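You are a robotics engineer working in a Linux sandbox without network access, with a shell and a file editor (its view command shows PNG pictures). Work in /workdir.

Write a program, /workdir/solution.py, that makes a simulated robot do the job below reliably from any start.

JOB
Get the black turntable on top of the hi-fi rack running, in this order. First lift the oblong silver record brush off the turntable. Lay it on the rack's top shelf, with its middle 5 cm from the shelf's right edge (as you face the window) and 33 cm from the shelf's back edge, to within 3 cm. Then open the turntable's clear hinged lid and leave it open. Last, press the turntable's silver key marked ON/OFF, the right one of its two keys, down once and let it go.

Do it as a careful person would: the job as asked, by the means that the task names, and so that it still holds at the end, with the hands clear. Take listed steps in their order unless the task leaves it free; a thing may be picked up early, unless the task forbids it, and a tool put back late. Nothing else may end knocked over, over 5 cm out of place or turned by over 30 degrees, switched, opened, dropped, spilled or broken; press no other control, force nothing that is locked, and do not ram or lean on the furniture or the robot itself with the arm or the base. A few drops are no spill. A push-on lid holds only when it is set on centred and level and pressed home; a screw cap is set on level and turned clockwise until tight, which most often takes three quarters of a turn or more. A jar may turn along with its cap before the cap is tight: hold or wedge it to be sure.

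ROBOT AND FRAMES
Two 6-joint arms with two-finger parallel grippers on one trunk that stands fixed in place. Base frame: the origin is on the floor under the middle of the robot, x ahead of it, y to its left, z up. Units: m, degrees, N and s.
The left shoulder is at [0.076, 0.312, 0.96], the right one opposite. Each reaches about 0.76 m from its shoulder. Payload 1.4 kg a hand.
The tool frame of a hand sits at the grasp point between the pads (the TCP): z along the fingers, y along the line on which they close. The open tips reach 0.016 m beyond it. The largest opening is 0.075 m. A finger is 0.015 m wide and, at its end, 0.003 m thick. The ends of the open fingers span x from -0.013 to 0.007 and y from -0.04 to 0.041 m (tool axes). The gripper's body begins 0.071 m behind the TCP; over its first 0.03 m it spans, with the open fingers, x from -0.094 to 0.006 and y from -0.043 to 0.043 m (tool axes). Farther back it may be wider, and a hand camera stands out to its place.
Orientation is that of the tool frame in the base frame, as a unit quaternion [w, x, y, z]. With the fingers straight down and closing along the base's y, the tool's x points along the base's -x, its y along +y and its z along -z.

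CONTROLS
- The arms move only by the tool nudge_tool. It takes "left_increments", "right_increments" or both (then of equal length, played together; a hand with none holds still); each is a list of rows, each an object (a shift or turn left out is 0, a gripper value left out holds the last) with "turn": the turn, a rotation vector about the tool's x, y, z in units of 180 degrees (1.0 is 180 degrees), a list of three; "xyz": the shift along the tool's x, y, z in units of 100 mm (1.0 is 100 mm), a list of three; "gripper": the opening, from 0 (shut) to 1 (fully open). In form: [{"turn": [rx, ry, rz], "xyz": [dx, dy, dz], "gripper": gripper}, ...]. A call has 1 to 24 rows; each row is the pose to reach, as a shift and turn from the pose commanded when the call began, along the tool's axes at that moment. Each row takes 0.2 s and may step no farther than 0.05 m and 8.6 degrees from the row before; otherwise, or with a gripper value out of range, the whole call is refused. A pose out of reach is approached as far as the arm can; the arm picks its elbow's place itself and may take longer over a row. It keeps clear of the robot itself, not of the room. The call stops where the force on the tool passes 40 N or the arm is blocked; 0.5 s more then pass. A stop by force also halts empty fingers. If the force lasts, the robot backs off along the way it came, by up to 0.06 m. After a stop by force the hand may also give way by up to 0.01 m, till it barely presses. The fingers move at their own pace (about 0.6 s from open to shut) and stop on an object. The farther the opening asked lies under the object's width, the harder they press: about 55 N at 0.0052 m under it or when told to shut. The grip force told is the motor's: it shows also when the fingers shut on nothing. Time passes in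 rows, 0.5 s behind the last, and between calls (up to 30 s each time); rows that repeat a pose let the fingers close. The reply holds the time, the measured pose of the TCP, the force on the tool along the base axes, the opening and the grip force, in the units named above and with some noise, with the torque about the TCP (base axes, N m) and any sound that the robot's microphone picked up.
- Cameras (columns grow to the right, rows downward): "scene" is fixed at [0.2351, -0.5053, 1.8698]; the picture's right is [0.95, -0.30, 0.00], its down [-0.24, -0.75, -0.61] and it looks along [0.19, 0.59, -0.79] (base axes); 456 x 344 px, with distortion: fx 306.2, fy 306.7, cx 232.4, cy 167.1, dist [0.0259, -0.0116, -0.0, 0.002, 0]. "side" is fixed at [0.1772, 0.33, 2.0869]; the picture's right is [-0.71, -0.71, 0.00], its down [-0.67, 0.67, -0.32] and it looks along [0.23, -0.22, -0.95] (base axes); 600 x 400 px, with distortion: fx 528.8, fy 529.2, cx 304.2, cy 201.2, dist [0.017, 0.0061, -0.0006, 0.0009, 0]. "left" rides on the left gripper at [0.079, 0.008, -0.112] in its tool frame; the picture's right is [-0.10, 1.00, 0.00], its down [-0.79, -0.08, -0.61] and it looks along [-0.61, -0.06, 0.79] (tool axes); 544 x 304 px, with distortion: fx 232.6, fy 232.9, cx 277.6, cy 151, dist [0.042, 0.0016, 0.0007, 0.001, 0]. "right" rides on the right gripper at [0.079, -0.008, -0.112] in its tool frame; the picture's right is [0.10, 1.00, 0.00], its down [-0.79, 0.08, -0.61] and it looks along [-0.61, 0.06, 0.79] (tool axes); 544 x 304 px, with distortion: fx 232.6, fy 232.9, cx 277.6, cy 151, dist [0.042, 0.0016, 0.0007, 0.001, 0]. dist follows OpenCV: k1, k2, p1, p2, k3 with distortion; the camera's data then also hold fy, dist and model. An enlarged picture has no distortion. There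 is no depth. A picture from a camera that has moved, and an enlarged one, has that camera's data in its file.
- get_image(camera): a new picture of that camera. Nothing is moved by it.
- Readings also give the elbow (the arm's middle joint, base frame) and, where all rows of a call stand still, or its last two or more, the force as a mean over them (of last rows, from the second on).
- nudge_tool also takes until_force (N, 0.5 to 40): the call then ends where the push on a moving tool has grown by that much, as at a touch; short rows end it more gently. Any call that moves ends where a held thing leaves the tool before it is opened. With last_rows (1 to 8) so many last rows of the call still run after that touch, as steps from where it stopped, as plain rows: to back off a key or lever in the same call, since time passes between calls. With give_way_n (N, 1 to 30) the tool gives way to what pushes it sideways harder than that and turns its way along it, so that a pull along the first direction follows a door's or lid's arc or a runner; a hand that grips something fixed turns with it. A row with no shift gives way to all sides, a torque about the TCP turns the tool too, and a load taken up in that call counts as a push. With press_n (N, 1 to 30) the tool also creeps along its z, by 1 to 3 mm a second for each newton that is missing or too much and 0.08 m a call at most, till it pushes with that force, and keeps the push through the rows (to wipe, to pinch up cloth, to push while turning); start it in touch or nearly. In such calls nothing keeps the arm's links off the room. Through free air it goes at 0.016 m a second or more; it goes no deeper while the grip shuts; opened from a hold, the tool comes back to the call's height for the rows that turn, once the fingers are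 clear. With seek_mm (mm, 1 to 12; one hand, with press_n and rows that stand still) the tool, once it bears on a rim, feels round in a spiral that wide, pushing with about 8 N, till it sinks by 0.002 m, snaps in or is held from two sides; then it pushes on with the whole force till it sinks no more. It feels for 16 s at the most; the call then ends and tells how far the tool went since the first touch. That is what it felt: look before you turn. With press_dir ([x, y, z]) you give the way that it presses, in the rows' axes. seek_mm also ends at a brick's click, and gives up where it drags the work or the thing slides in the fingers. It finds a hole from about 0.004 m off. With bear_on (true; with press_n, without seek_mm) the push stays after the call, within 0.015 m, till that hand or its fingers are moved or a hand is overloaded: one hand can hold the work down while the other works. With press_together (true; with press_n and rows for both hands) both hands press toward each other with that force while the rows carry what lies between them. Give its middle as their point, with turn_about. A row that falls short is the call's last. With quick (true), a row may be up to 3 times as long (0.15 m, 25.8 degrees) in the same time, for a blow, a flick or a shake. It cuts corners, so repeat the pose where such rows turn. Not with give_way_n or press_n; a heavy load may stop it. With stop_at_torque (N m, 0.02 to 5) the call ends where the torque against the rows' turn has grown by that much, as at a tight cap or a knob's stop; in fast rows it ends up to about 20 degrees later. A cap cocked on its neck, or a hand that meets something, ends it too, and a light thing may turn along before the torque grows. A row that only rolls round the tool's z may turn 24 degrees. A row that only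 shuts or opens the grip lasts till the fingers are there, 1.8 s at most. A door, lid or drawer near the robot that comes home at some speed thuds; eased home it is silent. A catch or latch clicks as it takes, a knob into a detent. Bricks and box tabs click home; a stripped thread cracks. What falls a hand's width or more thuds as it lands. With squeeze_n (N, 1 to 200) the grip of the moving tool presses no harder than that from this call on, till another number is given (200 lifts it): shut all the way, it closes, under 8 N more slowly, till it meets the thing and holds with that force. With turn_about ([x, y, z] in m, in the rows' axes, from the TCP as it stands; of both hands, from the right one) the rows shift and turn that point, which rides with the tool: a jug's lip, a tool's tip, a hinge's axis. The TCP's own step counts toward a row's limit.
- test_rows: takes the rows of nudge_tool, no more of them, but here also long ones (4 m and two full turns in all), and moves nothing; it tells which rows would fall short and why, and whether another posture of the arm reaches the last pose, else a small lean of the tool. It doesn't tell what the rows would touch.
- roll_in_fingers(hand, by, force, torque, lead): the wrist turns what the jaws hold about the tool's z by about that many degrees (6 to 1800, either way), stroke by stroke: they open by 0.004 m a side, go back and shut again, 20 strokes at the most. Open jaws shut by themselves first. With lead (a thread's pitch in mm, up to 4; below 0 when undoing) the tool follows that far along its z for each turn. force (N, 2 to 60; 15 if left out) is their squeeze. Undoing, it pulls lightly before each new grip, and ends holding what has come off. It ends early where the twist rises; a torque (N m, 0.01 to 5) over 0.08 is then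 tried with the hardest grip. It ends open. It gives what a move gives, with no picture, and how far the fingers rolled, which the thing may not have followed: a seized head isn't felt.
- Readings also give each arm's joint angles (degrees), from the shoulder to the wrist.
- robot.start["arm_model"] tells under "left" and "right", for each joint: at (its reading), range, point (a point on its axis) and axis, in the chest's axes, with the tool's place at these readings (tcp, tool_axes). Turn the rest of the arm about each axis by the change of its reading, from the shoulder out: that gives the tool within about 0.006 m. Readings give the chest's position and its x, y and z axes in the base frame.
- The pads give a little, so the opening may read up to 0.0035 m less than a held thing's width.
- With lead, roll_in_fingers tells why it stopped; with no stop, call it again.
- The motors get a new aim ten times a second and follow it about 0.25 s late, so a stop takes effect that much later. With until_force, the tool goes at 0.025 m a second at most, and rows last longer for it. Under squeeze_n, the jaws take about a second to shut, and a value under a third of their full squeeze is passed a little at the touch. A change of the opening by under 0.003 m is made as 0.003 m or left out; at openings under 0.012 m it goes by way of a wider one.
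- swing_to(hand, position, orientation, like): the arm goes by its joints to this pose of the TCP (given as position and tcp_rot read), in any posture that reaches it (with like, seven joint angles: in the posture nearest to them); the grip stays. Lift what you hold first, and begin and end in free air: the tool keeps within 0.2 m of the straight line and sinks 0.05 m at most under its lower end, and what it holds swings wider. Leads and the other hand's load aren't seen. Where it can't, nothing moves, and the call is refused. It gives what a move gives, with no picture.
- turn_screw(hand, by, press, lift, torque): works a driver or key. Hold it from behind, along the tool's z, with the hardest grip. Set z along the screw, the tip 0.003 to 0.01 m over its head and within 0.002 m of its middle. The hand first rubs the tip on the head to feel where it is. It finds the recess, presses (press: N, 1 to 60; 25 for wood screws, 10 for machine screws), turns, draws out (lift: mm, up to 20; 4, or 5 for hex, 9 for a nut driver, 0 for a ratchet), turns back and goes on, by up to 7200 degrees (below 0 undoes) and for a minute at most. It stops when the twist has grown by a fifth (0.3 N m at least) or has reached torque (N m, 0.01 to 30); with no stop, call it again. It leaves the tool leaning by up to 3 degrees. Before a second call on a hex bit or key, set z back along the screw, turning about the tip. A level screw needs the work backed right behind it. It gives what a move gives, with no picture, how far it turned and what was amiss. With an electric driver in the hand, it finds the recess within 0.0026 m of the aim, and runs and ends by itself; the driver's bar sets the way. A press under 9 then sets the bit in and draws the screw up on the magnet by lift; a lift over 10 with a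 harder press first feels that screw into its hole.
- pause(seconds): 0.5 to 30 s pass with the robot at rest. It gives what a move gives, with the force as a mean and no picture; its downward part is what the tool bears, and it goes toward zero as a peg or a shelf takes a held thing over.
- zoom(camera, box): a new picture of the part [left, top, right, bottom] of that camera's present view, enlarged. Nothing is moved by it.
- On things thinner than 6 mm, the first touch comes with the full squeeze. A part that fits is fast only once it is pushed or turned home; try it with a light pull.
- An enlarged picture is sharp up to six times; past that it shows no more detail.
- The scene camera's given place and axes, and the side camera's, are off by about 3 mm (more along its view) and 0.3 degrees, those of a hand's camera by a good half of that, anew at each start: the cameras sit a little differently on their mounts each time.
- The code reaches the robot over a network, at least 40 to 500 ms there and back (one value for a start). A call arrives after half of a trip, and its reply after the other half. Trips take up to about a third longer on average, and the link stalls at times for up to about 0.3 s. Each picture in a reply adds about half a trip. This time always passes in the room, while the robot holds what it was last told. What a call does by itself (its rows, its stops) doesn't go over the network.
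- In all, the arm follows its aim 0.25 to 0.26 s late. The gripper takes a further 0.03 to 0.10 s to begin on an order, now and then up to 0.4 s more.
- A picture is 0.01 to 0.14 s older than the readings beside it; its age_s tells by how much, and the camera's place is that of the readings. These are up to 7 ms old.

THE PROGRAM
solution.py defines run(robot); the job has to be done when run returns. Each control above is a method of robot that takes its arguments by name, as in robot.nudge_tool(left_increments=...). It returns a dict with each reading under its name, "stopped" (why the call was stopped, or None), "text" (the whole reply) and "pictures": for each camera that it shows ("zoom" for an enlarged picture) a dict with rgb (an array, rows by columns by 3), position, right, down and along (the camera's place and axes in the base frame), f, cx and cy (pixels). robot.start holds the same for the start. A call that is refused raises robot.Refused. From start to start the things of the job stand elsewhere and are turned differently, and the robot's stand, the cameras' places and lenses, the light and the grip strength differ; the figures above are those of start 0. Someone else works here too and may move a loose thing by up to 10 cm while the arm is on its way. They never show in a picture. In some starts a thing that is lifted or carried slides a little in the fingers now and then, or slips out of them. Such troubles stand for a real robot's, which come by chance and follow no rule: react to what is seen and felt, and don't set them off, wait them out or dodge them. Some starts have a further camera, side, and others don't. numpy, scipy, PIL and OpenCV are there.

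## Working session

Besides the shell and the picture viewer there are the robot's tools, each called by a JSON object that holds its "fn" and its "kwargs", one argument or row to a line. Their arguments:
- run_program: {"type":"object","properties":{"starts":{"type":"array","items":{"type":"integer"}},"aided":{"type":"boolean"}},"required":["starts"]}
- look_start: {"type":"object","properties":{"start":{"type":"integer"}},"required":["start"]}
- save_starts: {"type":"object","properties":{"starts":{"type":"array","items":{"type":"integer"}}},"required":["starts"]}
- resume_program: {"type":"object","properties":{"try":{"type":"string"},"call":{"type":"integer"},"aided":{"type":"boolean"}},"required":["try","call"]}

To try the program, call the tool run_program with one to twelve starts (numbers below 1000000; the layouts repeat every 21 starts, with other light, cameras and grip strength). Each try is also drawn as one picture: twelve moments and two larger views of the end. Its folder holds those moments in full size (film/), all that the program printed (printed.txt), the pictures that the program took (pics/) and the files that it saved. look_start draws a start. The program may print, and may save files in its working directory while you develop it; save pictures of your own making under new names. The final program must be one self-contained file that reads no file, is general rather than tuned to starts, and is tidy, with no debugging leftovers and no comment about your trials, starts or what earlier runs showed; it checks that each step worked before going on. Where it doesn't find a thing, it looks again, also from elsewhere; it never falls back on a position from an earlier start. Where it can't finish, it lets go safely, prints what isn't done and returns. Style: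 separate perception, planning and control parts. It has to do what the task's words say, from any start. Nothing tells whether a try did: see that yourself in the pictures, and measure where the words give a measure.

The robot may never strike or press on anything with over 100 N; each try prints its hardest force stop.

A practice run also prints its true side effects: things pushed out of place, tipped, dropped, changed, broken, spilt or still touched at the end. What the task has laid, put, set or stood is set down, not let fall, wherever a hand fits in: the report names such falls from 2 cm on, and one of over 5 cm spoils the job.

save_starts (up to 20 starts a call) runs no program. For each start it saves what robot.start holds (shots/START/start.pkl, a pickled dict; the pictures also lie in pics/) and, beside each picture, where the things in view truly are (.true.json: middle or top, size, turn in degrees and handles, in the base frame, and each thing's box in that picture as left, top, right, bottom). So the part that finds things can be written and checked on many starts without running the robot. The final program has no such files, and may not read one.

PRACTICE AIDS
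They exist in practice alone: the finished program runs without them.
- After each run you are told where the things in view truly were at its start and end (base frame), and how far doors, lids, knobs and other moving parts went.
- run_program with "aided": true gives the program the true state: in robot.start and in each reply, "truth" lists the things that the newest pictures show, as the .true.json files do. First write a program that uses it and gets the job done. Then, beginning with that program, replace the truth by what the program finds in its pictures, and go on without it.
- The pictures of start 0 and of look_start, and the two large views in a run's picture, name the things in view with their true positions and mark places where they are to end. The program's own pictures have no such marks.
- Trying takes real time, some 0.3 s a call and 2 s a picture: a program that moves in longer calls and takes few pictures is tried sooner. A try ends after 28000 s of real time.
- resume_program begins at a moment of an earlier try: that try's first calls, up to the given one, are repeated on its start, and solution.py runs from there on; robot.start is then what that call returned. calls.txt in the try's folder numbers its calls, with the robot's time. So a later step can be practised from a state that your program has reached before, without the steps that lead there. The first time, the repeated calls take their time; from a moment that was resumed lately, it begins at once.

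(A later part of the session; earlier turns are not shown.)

```bash
cd /workdir && cat src/1_model.py src/2_perception.py
```

```text
"""Lay the record brush aside, open the turntable's lid and switch the turntable on.

The parts below are: the shapes of the things and of the robot, perception, planning and control.
Places are given in the deck frame, which perception finds anew at each start: its origin lies on
the floor under the spindle, x points to the lid's hinge (the window), y to the left and z up.
Units are metres, degrees and newtons.
"""
import copy
from collections import namedtuple
from itertools import product

import cv2
import numpy as np
from scipy.ndimage import map_coordinates, uniform_filter1d
from scipy.spatial.transform import Rotation

# --------------------------------------------------------------------------------------------------
# Shapes of the things
# --------------------------------------------------------------------------------------------------

SHELF_TOP = 0.886
SHELF_X, SHELF_Y = (-0.305, 0.219), (-0.393, 0.293)
PLINTH_TOP = 0.966
PLINTH_X, PLINTH_Y = (-0.212, 0.186), (-0.290, 0.190)
LID_TOP, LID_RIM, LID_WALL = 1.044, 0.967, 0.003
LID_X, LID_Y = (-0.205, 0.180), (-0.283, 0.183)
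HINGE = np.array([0.182, 0.0, 0.982])
LID_STOP = 75.0
RECORD_TOP, RECORD_RADIUS, LABEL_RADIUS = 0.996, 0.151, 0.050
WEIGHT = np.array([-0.175, 0.132, 0.992])
PLATE_TOP = 0.978
PLATE_X, PLATE_Y = (-0.200, -0.150), (-0.240, -0.120)
START_KEY = np.array([-0.175, -0.215, 0.982])
SPEED_KEY = np.array([-0.175, -0.175, 0.982])
KEY_SIZE = (0.026, 0.030)
BRUSH_LENGTH, BRUSH_WIDTH, BRUSH_HEIGHT, BRISTLES = 0.110, 0.028, 0.036, 0.016
BRUSH_END = (0.0225, 0.026)  # the height and width of its metal end face

GOAL_FROM_BACK, GOAL_FROM_RIGHT, GOAL_TOLERANCE = 0.33, 0.05, 0.03

Place = namedtuple("Place", "x y z yaw")  # the middle of the brush's underside, and its direction


class Unfinished(Exception):
    """The job cannot be carried on."""


def turn(axis, degrees):
    """Rotation matrices about the axis 0, 1 or 2, for any array of angles."""
    angle = np.radians(np.asarray(degrees, float))
    i, j = (axis + 1) % 3, (axis + 2) % 3
    matrix = np.zeros(angle.shape + (3, 3))
    matrix[..., axis, axis] = 1
    matrix[..., i, i] = matrix[..., j, j] = np.cos(angle)
    matrix[..., j, i] = np.sin(angle)
    matrix[..., i, j] = -np.sin(angle)
    return matrix


def stack(*columns):
    return np.stack(np.broadcast_arrays(*columns), -1).astype(float)


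def pose(rotation, position):
    rotation, position = np.asarray(rotation), np.asarray(position)
    matrix = np.zeros(np.broadcast_shapes(rotation.shape[:-2], position.shape[:-1]) + (4, 4))
    matrix[..., :3, :3], matrix[..., :3, 3], matrix[..., 3, 3] = rotation, position, 1
    return matrix


def flat_pose(x, y, z, yaw):
    return pose(turn(2, yaw), stack(x, y, z))


def moved(poses, points):
    """The points (n by 3) as carried by each of the poses."""
    return np.asarray(points) @ np.swapaxes(poses[..., :3, :3], -1, -2) + poses[..., None, :3, 3]


def lid_pose(angle):
    """What opening the lid by this angle does to the points of the shut lid."""
    rotation = turn(1, angle)
    return pose(rotation, HINGE - rotation @ HINGE)


def heading(tool):
    """The yaw of a hand whose fingers close along a level line."""
    return np.degrees(np.arctan2(-tool[0, 1], tool[1, 1]))


def apart(first, second):
    return np.hypot(first.x - second.x, first.y - second.y)


def grid(*values):
    return np.array(list(product(*values)), float)


def wrapped(degrees, period=360):
    return (degrees + period / 2) % period - period / 2


# --------------------------------------------------------------------------------------------------
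# Shape of the robot
# --------------------------------------------------------------------------------------------------

SIDES = ("left", "right")
JOINTS = [0, 1, 3, 4, 5, 6]  # the readings that belong to real joints
STIFFNESS = np.array([80.0, 80, 80, 10, 10, 10])  # N m per radian
WIDEST = 0.075
FINGERTIP = np.array([0.007, 0, 0.016])  # tool frame: the leading corner of the shut fingers
FINGER_BACK = np.array([-0.042, 0, -0.019])  # tool frame: a point on their sloping back


def hand_balls(opening):
    """Balls (x, y, z, radius) that fill the hand, in the tool frame."""
    balls = [(x, y, -0.086, 0.018) for x in (-0.079, -0.044, -0.009) for y in (-0.033, 0, 0.033)]
    balls += [(-0.044, 0, -0.125, 0.035), (-0.044, 0, -0.175, 0.035), (-0.112, 0, -0.166, 0.040),
              (0.086, 0, -0.122, 0.019), (0.040, 0, -0.120, 0.014)]
    finger = [(-0.002, 0.001, 0.008, 0.008), (-0.004, 0.003, -0.010, 0.010), (-0.006, 0.006, -0.032, 0.012),
              (-0.030, 0.005, -0.028, 0.010), (-0.008, 0.012, -0.055, 0.014), (-0.058, 0.012, -0.057, 0.014)]
    balls += [(x, side * (opening / 2 + y), z, r) for x, y, z, r in finger for side in (-1, 1)]
    return np.array(balls)


class Kinematics:
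    """One arm in closed form: a turning base, three parallel joints, a wrist yaw and a roll."""

    def __init__(self, start, side):
        model = start["arm_model"][side]
        points = np.array(model["point"])[JOINTS] + start["chest position"]
        axes = np.array(model["axis"])[JOINTS]
        tcp = np.array(model["tcp"]) + start["chest position"]
        to_upright = np.array([0, 0, 0, 0, 90, 0]) - np.array(model["at"])[JOINTS]
        for i in range(len(JOINTS)):
            rotation = Rotation.from_rotvec(axes[i] * np.radians(to_upright[i])).as_matrix()
            tcp = points[i] + rotation @ (tcp - points[i])
            points[i + 1:] = points[i] + (points[i + 1:] - points[i]) @ rotation.T
            axes[i + 1:] = axes[i + 1:] @ rotation.T
        forearm = points[3] - points[2]
        self.limits = np.array(model["range"])[JOINTS]
        self.sign = np.sign(axes[0, 2])
        self.mount = pose(np.eye(3), [points[0, 0], points[0, 1], points[1, 2]])
        self.shoulder = points[1, 0] - points[0, 0]
        self.links = np.array([points[2, 2] - points[1, 2], np.linalg.norm(forearm), points[4, 2] - points[3, 2]])
        self.bend = np.degrees(np.arctan2(forearm[0], forearm[2]))
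        self.tool = tcp - [points[3, 0], points[3, 1], points[4, 2]]

    def seen_from(self, frame):
        other = copy.copy(self)
        other.mount = np.linalg.inv(frame) @ self.mount
        return other

    def skeleton(self, joints):
        """The places of shoulder, elbow and the two wrist joints, and the pose of the tool."""
        q = np.asarray(joints, float)
        lean = np.cumsum(q[..., 1:4], -1)
        slope = np.radians(lean + [0, self.bend, 0])
        steps = self.links[:, None] * stack(np.sin(slope), 0, np.cos(slope))
        chain = np.cumsum(np.concatenate([0 * steps[..., :1, :], steps], -2), -2) + [self.shoulder, 0, 0]
        plane = self.mount @ flat_pose(0, 0, 0, self.sign * q[..., 0])
        wrist = turn(1, lean[..., 2]) @ turn(0, self.sign * (q[..., 4] - 90)) @ turn(2, self.sign * q[..., 5])
        return moved(plane, chain), plane @ pose(wrist, chain[..., 3, :] + wrist @ self.tool)

    def forward(self, joints):
        return self.skeleton(joints)[1]

    def inverse(self, poses):
        """The joint angles for tool poses, and how many degrees they keep from limits and full stretch."""
        local = np.linalg.inv(self.mount) @ poses
        wrist = local[..., :3, 3] - local[..., :3, :3] @ self.tool
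        bearing = np.degrees(np.arctan2(wrist[..., 1], wrist[..., 0]))
        r = turn(2, -bearing) @ local[..., :3, :3]
        lean = (np.arctan2(r[..., 0, 2], r[..., 2, 2]) + np.pi / 2) % (2 * np.pi) - np.pi / 2
        yaw, roll = np.arcsin(np.clip(-r[..., 1, 2], -1, 1)), np.arctan2(r[..., 1, 0], r[..., 1, 1])
        upper, fore, last = self.links
        out = np.hypot(wrist[..., 0], wrist[..., 1]) - last * np.sin(lean) - self.shoulder
        up = wrist[..., 2] - last * np.cos(lean)
        elbow = np.arccos(np.clip((out ** 2 + up ** 2 - upper ** 2 - fore ** 2) / (2 * upper * fore), -1, 1))
        q2 = np.degrees(np.arctan2(out, up) - np.arctan2(fore * np.sin(elbow), upper + fore * np.cos(elbow)))
        q3 = np.degrees(elbow) - self.bend
        joints = stack(self.sign * bearing, q2, q3, np.degrees(lean) - q2 - q3,
                       90 + self.sign * np.degrees(yaw), self.sign * np.degrees(roll))
        margin = np.minimum(joints - self.limits[:, 0], self.limits[:, 1] - joints).min(-1)
        return joints, np.minimum(margin, (upper + fore - np.hypot(out, up)) * 1000)

    def limited(self, joints):
        """The nearest joint angles within the limits, with the elbow short of straight."""
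        low, high = self.limits.T + [[0.5], [-0.5]]
        low[2] = max(low[2], 8 - self.bend)
        return np.clip(joints, low, high)

    def jacobian(self, joints, point):
        """How a point of the tool moves per radian of each joint (3 by 6)."""
        places = moved(self.forward(joints + np.vstack([np.zeros(6), 0.01 * np.eye(6)])), [point])[:, 0]
        return (places[1:] - places[0]).T / np.radians(0.01)

    def balls(self, joints, opening):
        """Centres and radii of balls that fill the arm and the hand."""
        chain, tool = self.skeleton(joints)
        share = np.linspace(0, 1, 8)[1:, None]
        links = [chain[..., i, None, :] * (1 - share) + chain[..., i + 1, None, :] * share for i in (0, 1)]
        hand = hand_balls(opening)
        centres = np.concatenate(links + [moved(tool, hand[:, :3])], -2)
        return centres, np.r_[np.full(2 * len(share), 0.042), hand[:, 3]]


# --------------------------------------------------------------------------------------------------
# Perception
# --------------------------------------------------------------------------------------------------

LIGHT, BLUE, YELLOW, WARM = range(4)  # the channels of a view


class View:
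    """A picture and its camera, placed in a frame. Pixels that show the robot count as unknown."""

    def __init__(self, picture, frame, robot_balls=((), ())):
        self.picture, self.frame = picture, frame
        self.axes = np.array([picture[name] for name in ("right", "down", "along")]) @ frame[:3, :3]
        self.eye = moved(np.linalg.inv(frame), [picture["position"]])[0]
        self.height, self.width = picture["rgb"].shape[:2]
        red, green, blue = np.log(cv2.GaussianBlur(picture["rgb"].astype(np.float32), (0, 0), 0.8) + 8).transpose(2, 0, 1)
        self.channels = np.array([(red + green + blue) / 3, blue, green - blue, red - blue])
        hidden = np.zeros((self.height, self.width), np.uint8)
        for centre, radius in zip(*robot_balls):
            depth = self.depth(centre)
            if depth > 0.05 and np.abs(self.pixels(centre)).max() < 1e4:
                cv2.circle(hidden, tuple(int(round(c)) for c in self.pixels(centre)),
                           int(picture["f"] * (radius + 0.008) / depth), 1, -1)
        self.channels[:, hidden > 0] = np.nan

    def depth(self, points):
        return (points - self.eye) @ self.axes[2]

    def pixels(self, points):
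        local = (points - self.eye) @ self.axes.T
        x, y = (local[..., i] / np.maximum(local[..., 2], 1e-3) for i in (0, 1))
        if self.picture.get("dist") is not None:
            k1, k2, p1, p2, k3 = self.picture["dist"]
            r2 = np.minimum(x * x + y * y, 2.5)
            gain = 1 + r2 * (k1 + r2 * (k2 + r2 * k3))
            x, y = (x * gain + 2 * p1 * x * y + p2 * (r2 + 2 * x * x),
                    y * gain + p1 * (r2 + 2 * y * y) + 2 * p2 * x * y)
        focal = self.picture["f"]
        return stack(self.picture["cx"] + focal * x, self.picture["cy"] + self.picture.get("fy", focal) * y)

    def sample(self, channel, points):
        """The channel's values where the points show; NaN where they don't."""
        pixels = self.pixels(points)
        return map_coordinates(self.channels[channel], [pixels[..., 1], pixels[..., 0]], order=1, cval=np.nan)

    def step(self, channel, poses, outline, gap):
        """By how much the channel is greater just inside an outline than just outside."""
        points, outward = outline
        return (self.sample(channel, moved(poses, points - gap * outward))
                - self.sample(channel, moved(poses, points + gap * outward)))

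    def ridge(self, poses, outline, gap):
        """By how much a thin line is lighter than its two sides."""
        points, outward = outline
        inner, middle, outer = (self.sample(LIGHT, moved(poses, points + k * gap * outward)) for k in (-1, 0, 1))
        return middle - (inner + outer) / 2

    def zoom_box(self, points):
        """The box round the points, in the picture's proportions and inside it."""
        pixels = self.pixels(np.asarray(points))
        size = np.array([self.width, self.height])
        low, high = np.clip(pixels.min(0), 0, size), np.clip(pixels.max(0), 0, size)
        extent = size * np.clip(((high - low) / size).max(), 1 / 6, 1)
        corner = np.clip((low + high - extent) / 2, 0, size - extent)
        return [int(value) for value in np.r_[corner, corner + extent]]


def vote(differences, scale, weights=None):
    """The mean of differences that are each limited to -1..1; unknown ones abstain."""
    return np.average(np.nan_to_num(differences / (np.abs(differences) + scale)), -1, weights)


def circle(centre, radius, count):
    outward = turn(2, np.arange(count) * 360 / count)[:, :, 0]
    return centre + radius * outward, outward


def rectangle(xs, ys, z, spacing):
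    """Points along a level rectangle's sides, and the outward direction at each."""
    def along(low, high):
        count = max(3, int((high - low) / spacing))
        return low + (high - low) * (np.arange(count) + 0.5) / count

    sides = [(stack(x, along(*ys), z), [sign, 0, 0]) for x, sign in zip(xs, (-1, 1))]
    sides += [(stack(along(*xs), y, z), [0, sign, 0]) for y, sign in zip(ys, (-1, 1))]
    return (np.vstack([points for points, _ in sides]),
            np.vstack([np.tile(outward, (len(points), 1)) for points, outward in sides]).astype(float))


def climb(score, start, steps, rounds=4):
    """Pattern search for the parameters with the best score; the steps are halved each round."""
    best, steps = np.array(start, float), np.array(steps, float)
    moves = grid(*[(0, -1, 1)] * len(best))
    for _ in range(rounds):
        for _ in range(8):
            scores = score(best + moves * steps)
            if scores.argmax() == 0:
                break
            best = best + moves[scores.argmax()] * steps
        steps = steps / 2
    return best, scores.max()


def leaders(score, candidates, count, spacing):
    """The best candidates whose first two parameters lie well apart."""
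    scores = np.concatenate([score(candidates[i:i + 4000]) for i in range(0, len(candidates), 4000)])
    chosen = []
    while len(chosen) < count and np.isfinite(scores).any():
        chosen.append(candidates[scores.argmax()])
        scores[np.linalg.norm(candidates[:, :2] - chosen[-1][:2], axis=1) < spacing] = -np.inf
    return chosen


def deck_score(view, params, gap):
    """How well the label, the key plate, the brass weight and the lid's edges fit at (x, y, yaw)."""
    poses = flat_pose(params[:, 0], params[:, 1], 0, params[:, 2])
    label = view.step(YELLOW, poses, circle([0, 0, RECORD_TOP], LABEL_RADIUS, 32), gap)
    plate = view.step(LIGHT, poses, rectangle(PLATE_X, PLATE_Y, PLATE_TOP, 0.01), gap)
    weight = view.step(YELLOW, poses, circle(WEIGHT, 0.024, 12), 0.013)
    lid = view.ridge(poses, rectangle(LID_X, LID_Y, LID_TOP, 0.015), 1.5 * gap)
    return vote(label, 0.3) + vote(plate, 0.25) + 0.5 * vote(weight, 0.3) + vote(lid, 0.08)


def find_deck(view):
    """Search a view in the base frame for the turntable: its (x, y, yaw) and the score."""
    def label_score(places):
        poses = flat_pose(places[:, 0], places[:, 1], 0, 0)
        inner = moved(poses, circle([0, 0, RECORD_TOP], 0.7 * LABEL_RADIUS, 12)[0])
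        outer = moved(poses, circle([0, 0, RECORD_TOP], 1.5 * LABEL_RADIUS, 12)[0])
        return sum(vote(view.sample(c, inner) - view.sample(c, outer), 0.3) for c in (YELLOW, LIGHT))

    found = []
    for place in leaders(label_score, grid(np.arange(0.1, 1.1, 0.01), np.arange(-0.9, 0.9, 0.01)), 3, 0.1):
        around = grid((-0.006, 0, 0.006), (-0.006, 0, 0.006), np.arange(-120, 120, 1.5)) + np.r_[place, 0]
        rough = around[deck_score(view, around, 0.006).argmax()]
        found.append(refine_deck(view, rough))
    return max(found, key=lambda result: result[1])


def refine_deck(view, rough):
    return climb(lambda params: deck_score(view, params, 0.003), rough, (0.003, 0.003, 1.0))


def behind_turntable(view, points):
    """Whether the turntable hides these points of the shelf."""
    x, y, _ = np.moveaxis(points + (view.eye - points) * (PLINTH_TOP - SHELF_TOP) / (view.eye[2] - SHELF_TOP), -1, 0)
    return (x > PLINTH_X[0]) & (x < PLINTH_X[1] + 0.005) & (y > PLINTH_Y[0] - 0.005) & (y < PLINTH_Y[1] + 0.005)


def shelf_outline():
    """The shelf's two sides, its back and its four rounded corners."""
    radius = 0.045
    points, outward = rectangle(SHELF_X, SHELF_Y, SHELF_TOP, 0.015)
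    low, high = np.array([SHELF_X, SHELF_Y]).T + [[radius], [-radius]]
    straight = ((points[:, :2] > low) & (points[:, :2] < high)).any(1) & (outward[:, 0] >= 0)
    rays = circle(np.zeros(3), 1, 44)[1]
    centres = np.c_[np.where(rays[:, :2] > 0, high, low), np.full(len(rays), SHELF_TOP)]
    return np.vstack([points[straight], centres + radius * rays]), np.vstack([outward[straight], rays])


def find_shelf(views):
    """The x of the shelf's back edge, the y of its right edge and the score: it is grey, the room warm."""
    points, outward = outline = shelf_outline()

    def score(shifts):
        poses, total = flat_pose(shifts[:, 0], shifts[:, 1], 0, 0), 0
        for view in views:
            against_lower_shelves = (outward * (view.eye - points)).sum(-1) > 0.1
            weight = np.where(against_lower_shelves, 0.3, 1) * ~behind_turntable(view, points)
            total = total + (vote(-view.step(WARM, poses, outline, 0.004), 0.15, weight)
                             + vote(np.abs(view.step(LIGHT, poses, outline, 0.004)), 0.3, weight))
        return total / len(views) - 2 * np.linalg.norm(shifts, axis=1)

    shifts = grid(np.arange(-0.04, 0.041, 0.004), np.arange(-0.04, 0.041, 0.004))
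    shift, quality = climb(score, shifts[score(shifts).argmax()], (0.002, 0.002), 2)
    return SHELF_X[1] + shift[0], SHELF_Y[0] + shift[1], quality


def brush_score(view, params, support, gap):
    """How well the outline of the brush's silver body fits at (x, y, yaw), and the share of it in view."""
    poses = flat_pose(params[:, 0], params[:, 1], support, params[:, 2])
    half = np.array([-0.5, 0.5])
    points, outward = rectangle(half * BRUSH_LENGTH, half * BRUSH_WIDTH, BRUSH_HEIGHT, 0.008)
    rim, outward = moved(poses, points), outward @ np.swapaxes(poses[:, :3, :3], 1, 2)
    facing = (outward * (view.eye - rim)).sum(-1) > 0
    foot = rim - facing[..., None] * [0, 0, BRUSH_HEIGHT - BRISTLES]
    top, beside, flank, beyond = (view.sample(BLUE, line + k * gap * outward) for line in (rim, foot) for k in (-1, 1))
    back = view.sample(BLUE, moved(poses, stack(np.linspace(-0.42, 0.42, 8) * BRUSH_LENGTH, 0, BRUSH_HEIGHT)))
    lit = np.sort(np.nan_to_num(back, nan=9.0), -1)[:, 1:2] + 0.2
    top, flank = np.minimum(top, lit), np.minimum(flank, lit)
    fit = (vote(top - beside, 0.2) + vote(flank - beyond, 0.2) + vote(top - beyond, 0.6)) / 3
    return fit, np.isfinite(top - beyond).mean(-1)


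def mimics_plate(view, params, support):
    """Whether a brush at (x, y, yaw) would cover the key plate in this view, lying the same way."""
    plate = np.array([np.mean(PLATE_X), np.mean(PLATE_Y), PLATE_TOP])
    behind = plate + (view.eye - plate) * (support + BRUSH_HEIGHT - PLATE_TOP) / (view.eye[2] - PLATE_TOP)
    return (np.linalg.norm(params[:, :2] - behind[:2], axis=1) < 0.03) & (np.abs(wrapped(params[:, 2] - 90, 180)) < 25)


def find_brush(views, xs, ys, support):
    """The best place for the brush in an area of the lid or the shelf, and its score."""
    def score(params, gap):
        total, seen = 0, 0
        for view in views:
            fit, share = brush_score(view, params, support, gap)
            total, seen = total + fit * np.where(mimics_plate(view, params, support), 0.3, 1), seen + share
        return total / np.maximum(seen, 0.8)

    candidates = grid(np.arange(*xs, 0.008), np.arange(*ys, 0.008), np.arange(-90, 90, 10))
    found = [climb(lambda params: score(params, 0.003), rough, (0.004, 0.004, 4))
             for rough in leaders(lambda params: score(params, 0.006), candidates, 4, 0.02)]
    (x, y, yaw), quality = max(found, key=lambda result: result[1])
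    return Place(x, y, support, wrapped(yaw, 180)), quality


def find_brush_end(view, place):
    """How far off a place a hand's camera sees the brush's near end, and the score: it mirrors the warm room."""
    half = np.array([-0.5, 0.5])
    outline = rectangle(half * BRUSH_END[0], half * BRUSH_END[1], 0, 0.003)
    middle = moved(flat_pose(*place), [[-BRUSH_LENGTH / 2, 0, BRUSH_HEIGHT - BRUSH_END[0] / 2]])[0]

    def score(params, gap):
        poses = pose(turn(2, place.yaw) @ turn(0, params[:, 3]) @ turn(1, 90), middle + params[:, :3])
        warmer, lighter = (view.step(channel, poses, outline, gap) for channel in (WARM, LIGHT))
        fit = (vote(warmer, 0.2) + 0.3 * vote(np.abs(lighter), 0.2)) / np.maximum(np.isfinite(warmer).mean(-1), 0.75)
        return fit - ((params / [0.1, 0.15, 0.1, 60]) ** 2).sum(-1)

    candidates = grid(np.arange(-0.024, 0.025, 0.008), np.arange(-0.03, 0.031, 0.003), np.arange(-0.024, 0.025, 0.003), [0])
    found = [climb(lambda params: score(params, 0.0015), rough, (0.004, 0.002, 0.002, 4), 3)
             for rough in leaders(lambda params: score(params, 0.003), candidates, 3, 0.008)]
    params, quality = max(found, key=lambda result: result[1])
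    return params[:3], quality


def brush_slid(before, after, place):
    """Whether the held brush has left its spot in the hand's camera between two views."""
    as_if_unmoved = View({**before.picture, "rgb": after.picture["rgb"]}, before.frame)
    (first, first_quality), (second, second_quality) = (find_brush_end(view, place) for view in (before, as_if_unmoved))
    return first_quality > 0.7 and (second_quality < 0.6 or abs(second[2] - first[2]) > 0.009)


def lid_edges():
    """Points on the edges of the shut lid, and the direction of the edge at each."""
    points, outward = rectangle(LID_X, LID_Y, LID_TOP, 0.008)
    free = points[:, 0] < LID_X[1] - 0.06
    points, along = points[free], np.cross([0, 0, 1], outward[free])
    return np.vstack([points, points - [0, 0, LID_TOP - LID_RIM]]), np.vstack([along, along])


def find_lid(views, shut_views):
    """The lid's angle and how clearly it stands out, from what has changed since the lid was shut."""
    angles = np.arange(8, LID_STOP + 4, 0.5)
    points, along = lid_edges()
    poses = lid_pose(angles)
    edge, along = moved(poses, points), along @ np.swapaxes(poses[:, :3, :3], 1, 2)
    scores, seen = 0, 0
    for view, shut in zip(views, shut_views):
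        across = np.cross(along, edge - view.eye)
        across *= 0.003 / np.linalg.norm(across, axis=-1, keepdims=True)
        before, on, after = (view.sample(LIGHT, edge + k * across) - shut.sample(LIGHT, edge + k * across) for k in (-1, 0, 1))
        change = np.nan_to_num([after - before, 2 * on - after - before]).clip(-0.15, 0.15)
        steady = np.abs(uniform_filter1d(change, 7, axis=-1)).sum(0)
        scores, seen = scores + steady.sum(-1), seen + np.isfinite(before + on + after).sum(-1)
    scores = scores / np.maximum(seen, 0.25 * len(points))
    return angles[scores.argmax()], scores.max() / (np.median(scores) + 0.003)


def find_start_key(view):
    """Where a hand's camera sees the ON/OFF key, and the score of the plate with its two keys."""
    half = np.array([-0.5, 0.5])
    plate = rectangle(PLATE_X, PLATE_Y, PLATE_TOP, 0.005)
    keys = [rectangle(x + half * KEY_SIZE[0], y + half * KEY_SIZE[1], z, 0.004) for x, y, z in (START_KEY, SPEED_KEY)]
    keys = tuple(np.vstack(part) for part in zip(*keys))

    def score(params, gap):
        rotation = turn(2, params[:, 3]) @ turn(1, params[:, 4]) @ turn(0, params[:, 5])
        poses = pose(rotation, START_KEY + params[:, :3] - rotation @ START_KEY)
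        doubt = ((params[:, 2:] / [0.05, 60, 40, 40]) ** 2).sum(-1)
        return (vote(view.step(LIGHT, poses, plate, gap), 0.25)
                + vote(np.abs(view.step(LIGHT, poses, keys, 0.7 * gap)), 0.15) - doubt)

    shifts = np.arange(-0.03, 0.031, 0.003)
    candidates = grid(shifts, shifts, (-0.008, 0, 0.008), (-8, -4, 0, 4, 8), [0], [0])
    found = []
    for rough in leaders(lambda params: score(params, 0.003), candidates, 3, 0.006):
        closer, _ = climb(lambda params: score(params, 0.002), rough, (0.002, 0.002, 0.002, 2, 3, 3), 2)
        found.append(climb(lambda params: score(params, 0.001), closer, (0.001, 0.001, 0.001, 1, 2, 2), 2))
    params, quality = max(found, key=lambda result: result[1])
    return START_KEY + params[:3], quality


def label_turned(first, second):
    """Whether the print on the record's label has turned between two views; None if it can't be seen."""
    points = np.vstack([circle([0, 0, RECORD_TOP], radius, 180)[0] for radius in np.arange(0.012, 0.038, 0.002)])
    before, after = first.sample(LIGHT, points), second.sample(LIGHT, points)
    shown = np.isfinite(before + after)
    if shown.mean() < 0.5 or min(before[shown].std(), after[shown].std()) < 0.04:
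        return None
    return np.corrcoef(before[shown], after[shown])[0, 1] < 0.7
```

```bash
cd /workdir && cat src/3_planning.py
```

```text
# --------------------------------------------------------------------------------------------------
# Planning (in the deck frame; a route is a list of joint angles)
# --------------------------------------------------------------------------------------------------

HOVER = 0.04
RUB_HEIGHT = 1.0  # where the fingertips bear on the shut lid's front
RUB_ANGLE = 20.0

Grip = namedtuple("Grip", "pitch along height")  # the TCP from the brush's middle toward the wrist, and up
Transfer = namedtuple("Transfer", "side grip take put")
Stroke = namedtuple("Stroke", "side tool_point lid_point yaw pitch first last")


def box(xs, ys, zs, frame=np.eye(4)):
    low, high = np.array([xs, ys, zs]).T
    return np.linalg.inv(frame @ pose(np.eye(3), (low + high) / 2)), (high - low) / 2


def furniture():
    """Boxes round the rack, what stands on it (but for the lid) and the room left to the loudspeakers."""
    return [box(SHELF_X, SHELF_Y, (0, SHELF_TOP)),
            box(PLINTH_X, PLINTH_Y, (SHELF_TOP, PLINTH_TOP)),
            box((-RECORD_RADIUS, RECORD_RADIUS), (-0.13, RECORD_RADIUS), (PLINTH_TOP, RECORD_TOP)),
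            box((-0.14, 0.18), (-0.24, -0.18), (PLINTH_TOP, 1.035)),
            box((-0.20, -0.15), (0.11, SHELF_Y[1]), (SHELF_TOP, 1.006)),
            box((-0.30, 0.30), (-1.20, -0.70), (0, 1.0)),
            box((-0.30, 0.30), (0.55, 1.20), (0, 1.6))]


def lid_boxes(angle):
    """The lid's top, front and sides."""
    frame, height = lid_pose(angle), (LID_RIM, LID_TOP)
    return [box(LID_X, LID_Y, (LID_TOP - LID_WALL, LID_TOP), frame),
            box((LID_X[0], LID_X[0] + LID_WALL), LID_Y, height, frame),
            box(LID_X, (LID_Y[0], LID_Y[0] + LID_WALL), height, frame),
            box(LID_X, (LID_Y[1] - LID_WALL, LID_Y[1]), height, frame)]


def solid_lid(angle):
    return box(LID_X, LID_Y, (LID_RIM, LID_TOP), lid_pose(angle))


def brush_box(place):
    half = np.array([-0.5, 0.5])
    return box(half * BRUSH_LENGTH, half * BRUSH_WIDTH, (0, BRUSH_HEIGHT), flat_pose(*place))


def clearance(kinematics, joints, opening, boxes):
    """The least gap between the arm and the boxes; the fingers' ends may come closer than the rest."""
    centres, radii = kinematics.balls(joints, opening)
    tcp = kinematics.forward(joints)[..., None, :3, 3]
    radii = radii - 0.015 * (np.linalg.norm(centres - tcp, axis=-1) < 0.06)
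    gaps = []
    for into_box, half in boxes:
        beyond = np.abs(centres @ into_box[:3, :3].T + into_box[:3, 3]) - half
        gaps.append((np.linalg.norm(np.maximum(beyond, 0), axis=-1) + np.minimum(beyond.max(-1), 0) - radii).min(-1))
    return np.min(gaps, 0)


def hand_pose(place, yaw, pitch, tool_point=np.zeros(3)):
    """The tool pose that has a point of the tool at a place. Pitch 0 is fingers down, 90 fingers ahead."""
    rotation = turn(2, yaw) @ turn(1, 180 - np.asarray(pitch))
    return pose(rotation, place - rotation @ tool_point)


def reach(kinematics, place, yaw, pitch, most_extra=21):
    """Joints and margin for the TCP at a place, with the fingers raised as little as the wrist needs."""
    extra = np.arange(0, most_extra + 1, 3)
    yaw, pitch = np.asarray(yaw)[..., None], np.asarray(pitch)[..., None]
    joints, margin = kinematics.inverse(hand_pose(np.asarray(place)[..., None, :], yaw, pitch + extra))
    pick = (np.minimum(margin, 5) - 0.1 * extra).argmax(-1)[..., None]
    return np.take_along_axis(joints, pick[..., None], -2)[..., 0, :], np.take_along_axis(margin, pick, -1)[..., 0]


def comfort(margin, gap):
    """1 for a pose with room to spare, 0 for one that is barely possible."""
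    return np.minimum(np.minimum(margin / 5, gap / 0.025), 1)


def plan_route(kinematics, start, goal, opening, boxes):
    """A way through free air, if need be by way of places above and behind its two ends."""
    def detours(joints):
        tool = kinematics.forward(joints)
        yaw, pitch = heading(tool), np.degrees(np.arccos(-tool[2, 2]))
        places = tool[:3, 3] + grid((0, -0.05, -0.10, -0.16), [0], (0, 0.05, 0.12, 0.20)) @ turn(2, yaw).T
        options, margin = reach(kinematics, places, yaw, pitch, 60)
        return np.vstack([joints, options[1:][margin[1:] > 2]])

    def judge(first, second):
        way = first[..., None, :] + np.linspace(0, 1, 16)[:, None] * (second - first)[..., None, :]
        gaps = clearance(kinematics, way, opening, boxes)
        length = np.abs(second - first).max(-1)
        return length * (1 + 30 * (np.maximum(1 - gaps / 0.05, 0) ** 2).mean(-1)), gaps.min(-1)

    leave, arrive = detours(start), detours(goal)
    (cost_a, gap_a), (cost_b, gap_b), (cost_c, gap_c) = (
        judge(start + 0 * leave, leave), judge(leave[:, None] + 0 * arrive, arrive), judge(arrive, goal))
    gap = np.minimum(np.minimum(gap_a[:, None], gap_b), gap_c)
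    least = min(0.012, gap_a[0] - 0.003, gap_c[0] - 0.003)
    cost = np.where(gap >= least, cost_a[:, None] + cost_b + cost_c, np.inf)
    if not np.isfinite(cost.min()):
        raise Unfinished("there is no free way for the arm")
    i, j = np.unravel_index(cost.argmin(), cost.shape)
    return [leave[i], arrive[j], goal]


def plan_rest(kinematics, eyes, boxes, rank=0):
    """A folded posture, turned outward so as to keep clear of the work and of the cameras' sight of it."""
    options = grid(np.arange(0, -91, -15), [-20], [110], [60], [90], [0])
    centres, radii = kinematics.balls(options, WIDEST)
    work = grid((LID_X[0], 0), (SHELF_Y[0], -0.2, 0, LID_Y[1]), [LID_TOP])
    hidden = 0
    for eye in eyes:
        rays = (work - eye) / np.linalg.norm(work - eye, axis=1, keepdims=True)
        miss = np.linalg.norm(np.cross((centres - eye)[:, :, None], rays), axis=-1) - radii[:, None]
        hidden = hidden + (miss.min(1) < 0.02).sum(-1)
    room = np.minimum(clearance(kinematics, options, WIDEST, boxes + [box(SHELF_X, SHELF_Y, (0, 2))]), 0.08)
    order = np.argsort(0.02 * hidden - room + 0.0004 * np.abs(options[:, 0]))
    return options[order[rank]]


def grip_point(place, grip):
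    """The TCP for holding a brush at a place."""
    x, y, z, yaw = place
    return stack(x - grip.along * np.cos(np.radians(yaw)), y - grip.along * np.sin(np.radians(yaw)), z + grip.height)


def place_below(tool, grip):
    """Where a held brush comes to stand when it is lowered."""
    yaw = heading(tool)
    x, y, _ = tool[:3, 3] + turn(2, yaw) @ [grip.along, 0, 0]
    over_lid = LID_X[0] < x < LID_X[1] and LID_Y[0] < y < LID_Y[1]
    return Place(x, y, LID_TOP if over_lid else SHELF_TOP, yaw)


def corrected(transfer, offset):
    """The transfer for a hand that is off by what its camera has seen; part of that lasts till it puts down."""
    take, put = transfer.take, transfer.put
    return transfer._replace(take=Place(*np.add(take, [*offset, 0])),
                             put=put._replace(y=put.y + np.clip(0.6 * offset[1], -0.01, 0.01)))


def opening_at(place):
    """How far the fingers open round the brush: less in the narrow room beside the turntable."""
    return WIDEST if place.z > PLINTH_TOP else 0.052


def rate_places(kinematics, places, grip, height, boxes):
    """How well the hand can hold the brush at each place with each grip, and raise it to a height."""
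    opening, place = opening_at(places[0]), Place(*np.array(places).T[:, :, None])
    point = grip_point(place, grip)
    stations = [kinematics.inverse(hand_pose(point, place.yaw, grip.pitch))]
    for share in (0.25, 0.5, 1) if height - places[0].z > 2 * HOVER else (1,):
        joints, margin = reach(kinematics, point + stack(0, 0, share * (height - place.z)), place.yaw, grip.pitch)
        stations.append((joints, margin + 2))
    joints, margin = (np.array(part) for part in zip(*stations))
    gap, possible = np.zeros(margin.shape), margin.min(0) > 0
    gap[:, possible] = clearance(kinematics, joints[:, possible], opening, boxes)
    return comfort(margin, gap).min(0)


def carry_height(first, second):
    """The height of the brush's underside on its way between two places."""
    beside_turntable = all(place.z < PLINTH_TOP and place.y < PLINTH_Y[0] for place in (first, second))
    return (SHELF_TOP if beside_turntable else LID_TOP) + HOVER


def plan_transfer(arms, brush, goal, lid_angle):
    """The best way to take the brush to the goal, or to a halt on the lid from which it can get there."""
    boxes, height = furniture() + [solid_lid(lid_angle)], carry_height(brush, goal)
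    firm = grid(range(15, 68, 4), (0.010, 0.020, 0.032), [0.024])
    shallow = grid(range(50, 71, 2), (0.032, 0.044, 0.052), (0.026, 0.032, 0.038))
    grips = np.vstack([firm, shallow])
    grip = Grip(*grips.T)
    effort = 0.004 * np.abs(grip.pitch - 35) + 5 * grip.along + 12 * (grip.height - 0.024)
    is_firm = np.arange(len(grips)) < len(firm)

    takes = [brush._replace(yaw=brush.yaw + flip + skew) for flip in (0, 180) for skew in range(-32, 33, 8)]
    goals = [goal._replace(yaw=yaw) for yaw in range(0, 26, 5)]
    halts = [Place(x, y, LID_TOP, yaw) for x, y, yaw in grid((-0.13, -0.08), (-0.21, -0.15, -0.09), range(-15, 46, 15))]
    skew = np.abs(wrapped(np.array(takes)[:, 3:] - brush.yaw, 180))
    take = {side: rate_places(arm, takes, grip, height, boxes) - 0.012 * skew for side, arm in arms.items()}
    end = {side: np.where(is_firm, rate_places(arm, goals, grip, height, boxes), -np.inf)
           - 0.004 * np.abs(np.array(goals)[:, 3:] - 10) for side, arm in arms.items()}

    def best(puts, put):
        options = []
        for side in arms:
            first, second = take[side].max(0), put[side].max(0)
            least = np.minimum(first, second)
            for g in np.flatnonzero(least > 0.05):
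                transfer = Transfer(side, Grip(*grips[g]), takes[take[side][:, g].argmax()], puts[put[side][:, g].argmax()])
                options.append((0.9 * least[g] + 0.05 * (first[g] + second[g]) - effort[g], transfer))
        return max(options, default=(-np.inf, None))

    rating, transfer = best(goals, end)
    if rating < 0.4 and brush.z > PLINTH_TOP:
        halt = {side: rate_places(arm, halts, grip, height, boxes) for side, arm in arms.items()}
        onward = np.max([np.minimum(halt[side], end[side].max(0)).max(1) for side in arms], 0)[:, None]
        effortless = 0.002 * np.abs(wrapped(np.array(halts)[:, 3:] - brush.yaw, 180))
        relay_rating, relay = best(halts, {side: np.minimum(halt[side], onward) - effortless for side in arms})
        if relay_rating > rating + 0.2:
            transfer = relay
    if transfer is None:
        raise Unfinished("the brush lies out of reach")
    return transfer


def carry_route(kinematics, transfer):
    """From the grip up, across and down to just over the new place."""
    take, put = transfer.take, transfer.put
    put = put._replace(yaw=take.yaw + wrapped(put.yaw - take.yaw))
    height = carry_height(take, put)
    corners = np.array([take._replace(z=take.z + HOVER), take._replace(z=height), put._replace(z=height),
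                        put._replace(z=put.z + HOVER)])
    places = [corners[:1]]
    for first, second in zip(corners, corners[1:]):
        count = int(np.ceil(max(np.linalg.norm((second - first)[:3]) / 0.03, abs(second[3] - first[3]) / 10)))
        places.append(np.linspace(first, second, count + 1)[1:])
    places = Place(*np.vstack(places).T)
    return reach(kinematics, grip_point(places, transfer.grip), places.yaw, transfer.grip.pitch, 30)[0]


def stroke_joints(kinematics, stroke, angles, outward=0.0):
    """Joints and margins that keep the tool's point on the lid's point at these angles of the lid."""
    places = moved(lid_pose(angles), [stroke.lid_point - [outward, 0, 0]])[..., 0, :]
    return kinematics.inverse(hand_pose(places, stroke.yaw, stroke.pitch, stroke.tool_point))


def stroke_angle(kinematics, stroke, joints):
    """The lid's angle if the tool's point is on the lid's point, and how far the two lie apart radially."""
    now = moved(kinematics.forward(joints), [stroke.tool_point])[0] - HINGE
    shut = stroke.lid_point - HINGE
    angle = np.degrees(np.arctan2(now[2], -now[0]) - np.arctan2(shut[2], -shut[0]))
    return angle, np.hypot(now[0], now[2]) - np.hypot(shut[0], shut[2])


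def arc_directions(stroke, angle):
    """Unit vectors at the stroke's point of the lid: toward the hinge, and onward along the arc."""
    inward = (HINGE - moved(lid_pose(angle), [stroke.lid_point])[0]) * [1, 0, 1]
    inward /= np.linalg.norm(inward)
    return inward, np.cross(inward, [0, 1, 0])


def straight(kinematics, start, goal):
    """A route along which the tool keeps the goal's orientation and moves in a line."""
    first, last = kinematics.forward(np.array([start, goal]))
    return list(kinematics.inverse(pose(last[:3, :3], np.linspace(first[:3, 3], last[:3, 3], 6)[1:]))[0])


def withdrawn(kinematics, joints, lid_angle):
    """The nearest pose behind this one in which the hand is out from under the lid."""
    tool = kinematics.forward(joints)
    back = np.arange(0.02, 0.25, 0.01)[:, None] * np.cross([0, 0, 1], tool[:3, 1])
    options, margin = kinematics.inverse(pose(tool[:3, :3], tool[:3, 3] + back))
    rating = np.minimum(clearance(kinematics, options, 0, [solid_lid(lid_angle)]), 0.04)
    return options[np.where(margin > 0.5, rating, -1).argmax()]


def plan_rub(arms):
    """Level fingertips bear on the shut lid's front and take it up by friction."""
    options = [Stroke(side, FINGERTIP, np.array([LID_X[0], y, RUB_HEIGHT]), 0, 90, 0, RUB_ANGLE)
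               for side in arms for y in np.arange(-0.20, 0.13, 0.02)]

    def rate(stroke):
        joints, margin = stroke_joints(arms[stroke.side], stroke, np.linspace(0, stroke.last + 4, 7), 0.025)
        gap = clearance(arms[stroke.side], joints, 0, furniture())
        return comfort(margin, gap).min() - 0.005 * np.abs(joints[:, 4] - 90).max() - abs(stroke.lid_point[1] - np.mean(LID_Y))

    return max(options, key=rate)


def plan_lift(arms, angle):
    """From a gap on: the fingers' backs raise the lid's rim, later their tips push its top from inside."""
    hooks = [(FINGER_BACK, np.array([LID_X[0], y, LID_RIM]), 90, 62) for y in np.arange(-0.13, 0.06, 0.03)]
    pushes = [(FINGERTIP, np.array([HINGE[0] - far, y, LID_TOP - LID_WALL]), pitch, LID_STOP - 1)
              for far in (0.18, 0.21, 0.24) for y in (-0.14, -0.08, -0.02, 0.04) for pitch in (95, 115)]
    best_rating, best = -np.inf, None
    for side, yaw, (tool_point, lid_point, pitch, end) in product(arms, (-15, 0, 15, 30), hooks + pushes if angle > 50 else hooks):
        if end < angle + 3:
            continue
        stroke = Stroke(side, tool_point, lid_point, yaw, pitch, angle, end)
        angles = np.r_[angle - 5.0, np.arange(angle, end, 2), end]
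        joints, margin = stroke_joints(arms[side], stroke, angles)
        gap = clearance(arms[side], joints, 0, furniture())
        for i in range(0, len(angles), 3):
            top, front, *sides = lid_boxes(max(angles[i], angle))
            walls = sides + [front if tool_point is FINGERTIP else top]
            gap[i] = min(gap[i], clearance(arms[side], joints[i], 0, walls))
        rating = np.minimum.accumulate(comfort(margin, gap))
        last = angles[rating > 0.3].max(initial=-np.inf)
        if last > angle + 3:
            rating = last + 6 * rating[angles <= last].min() - 0.15 * abs(yaw) - 15 * abs(lid_point[1] - np.mean(LID_Y))
            if rating > best_rating:
                best_rating, best = rating, stroke._replace(last=last)
    return best


def plan_press(arms, boxes):
    """The arm, yaw and pitch with which the shut fingers come down on the ON/OFF key."""
    yaw, pitch = grid(range(-40, 71, 10), range(20, 56, 5)).T
    places = START_KEY + stack(0, 0, [[0.0], [0.06]])
    best = {}
    for side, arm in arms.items():
        joints, margin = arm.inverse(hand_pose(places, yaw, pitch, FINGERTIP))
        rating = comfort(margin - [[10], [0]], clearance(arm, joints, 0, boxes) + [[0.01], [0]]).min(0)
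        rating = rating - 0.01 * pitch - 0.003 * np.abs(yaw)
        best[side] = rating.max(), yaw[rating.argmax()], pitch[rating.argmax()]
    side = max(best, key=best.get)
    return (side,) + best[side][1:]
```

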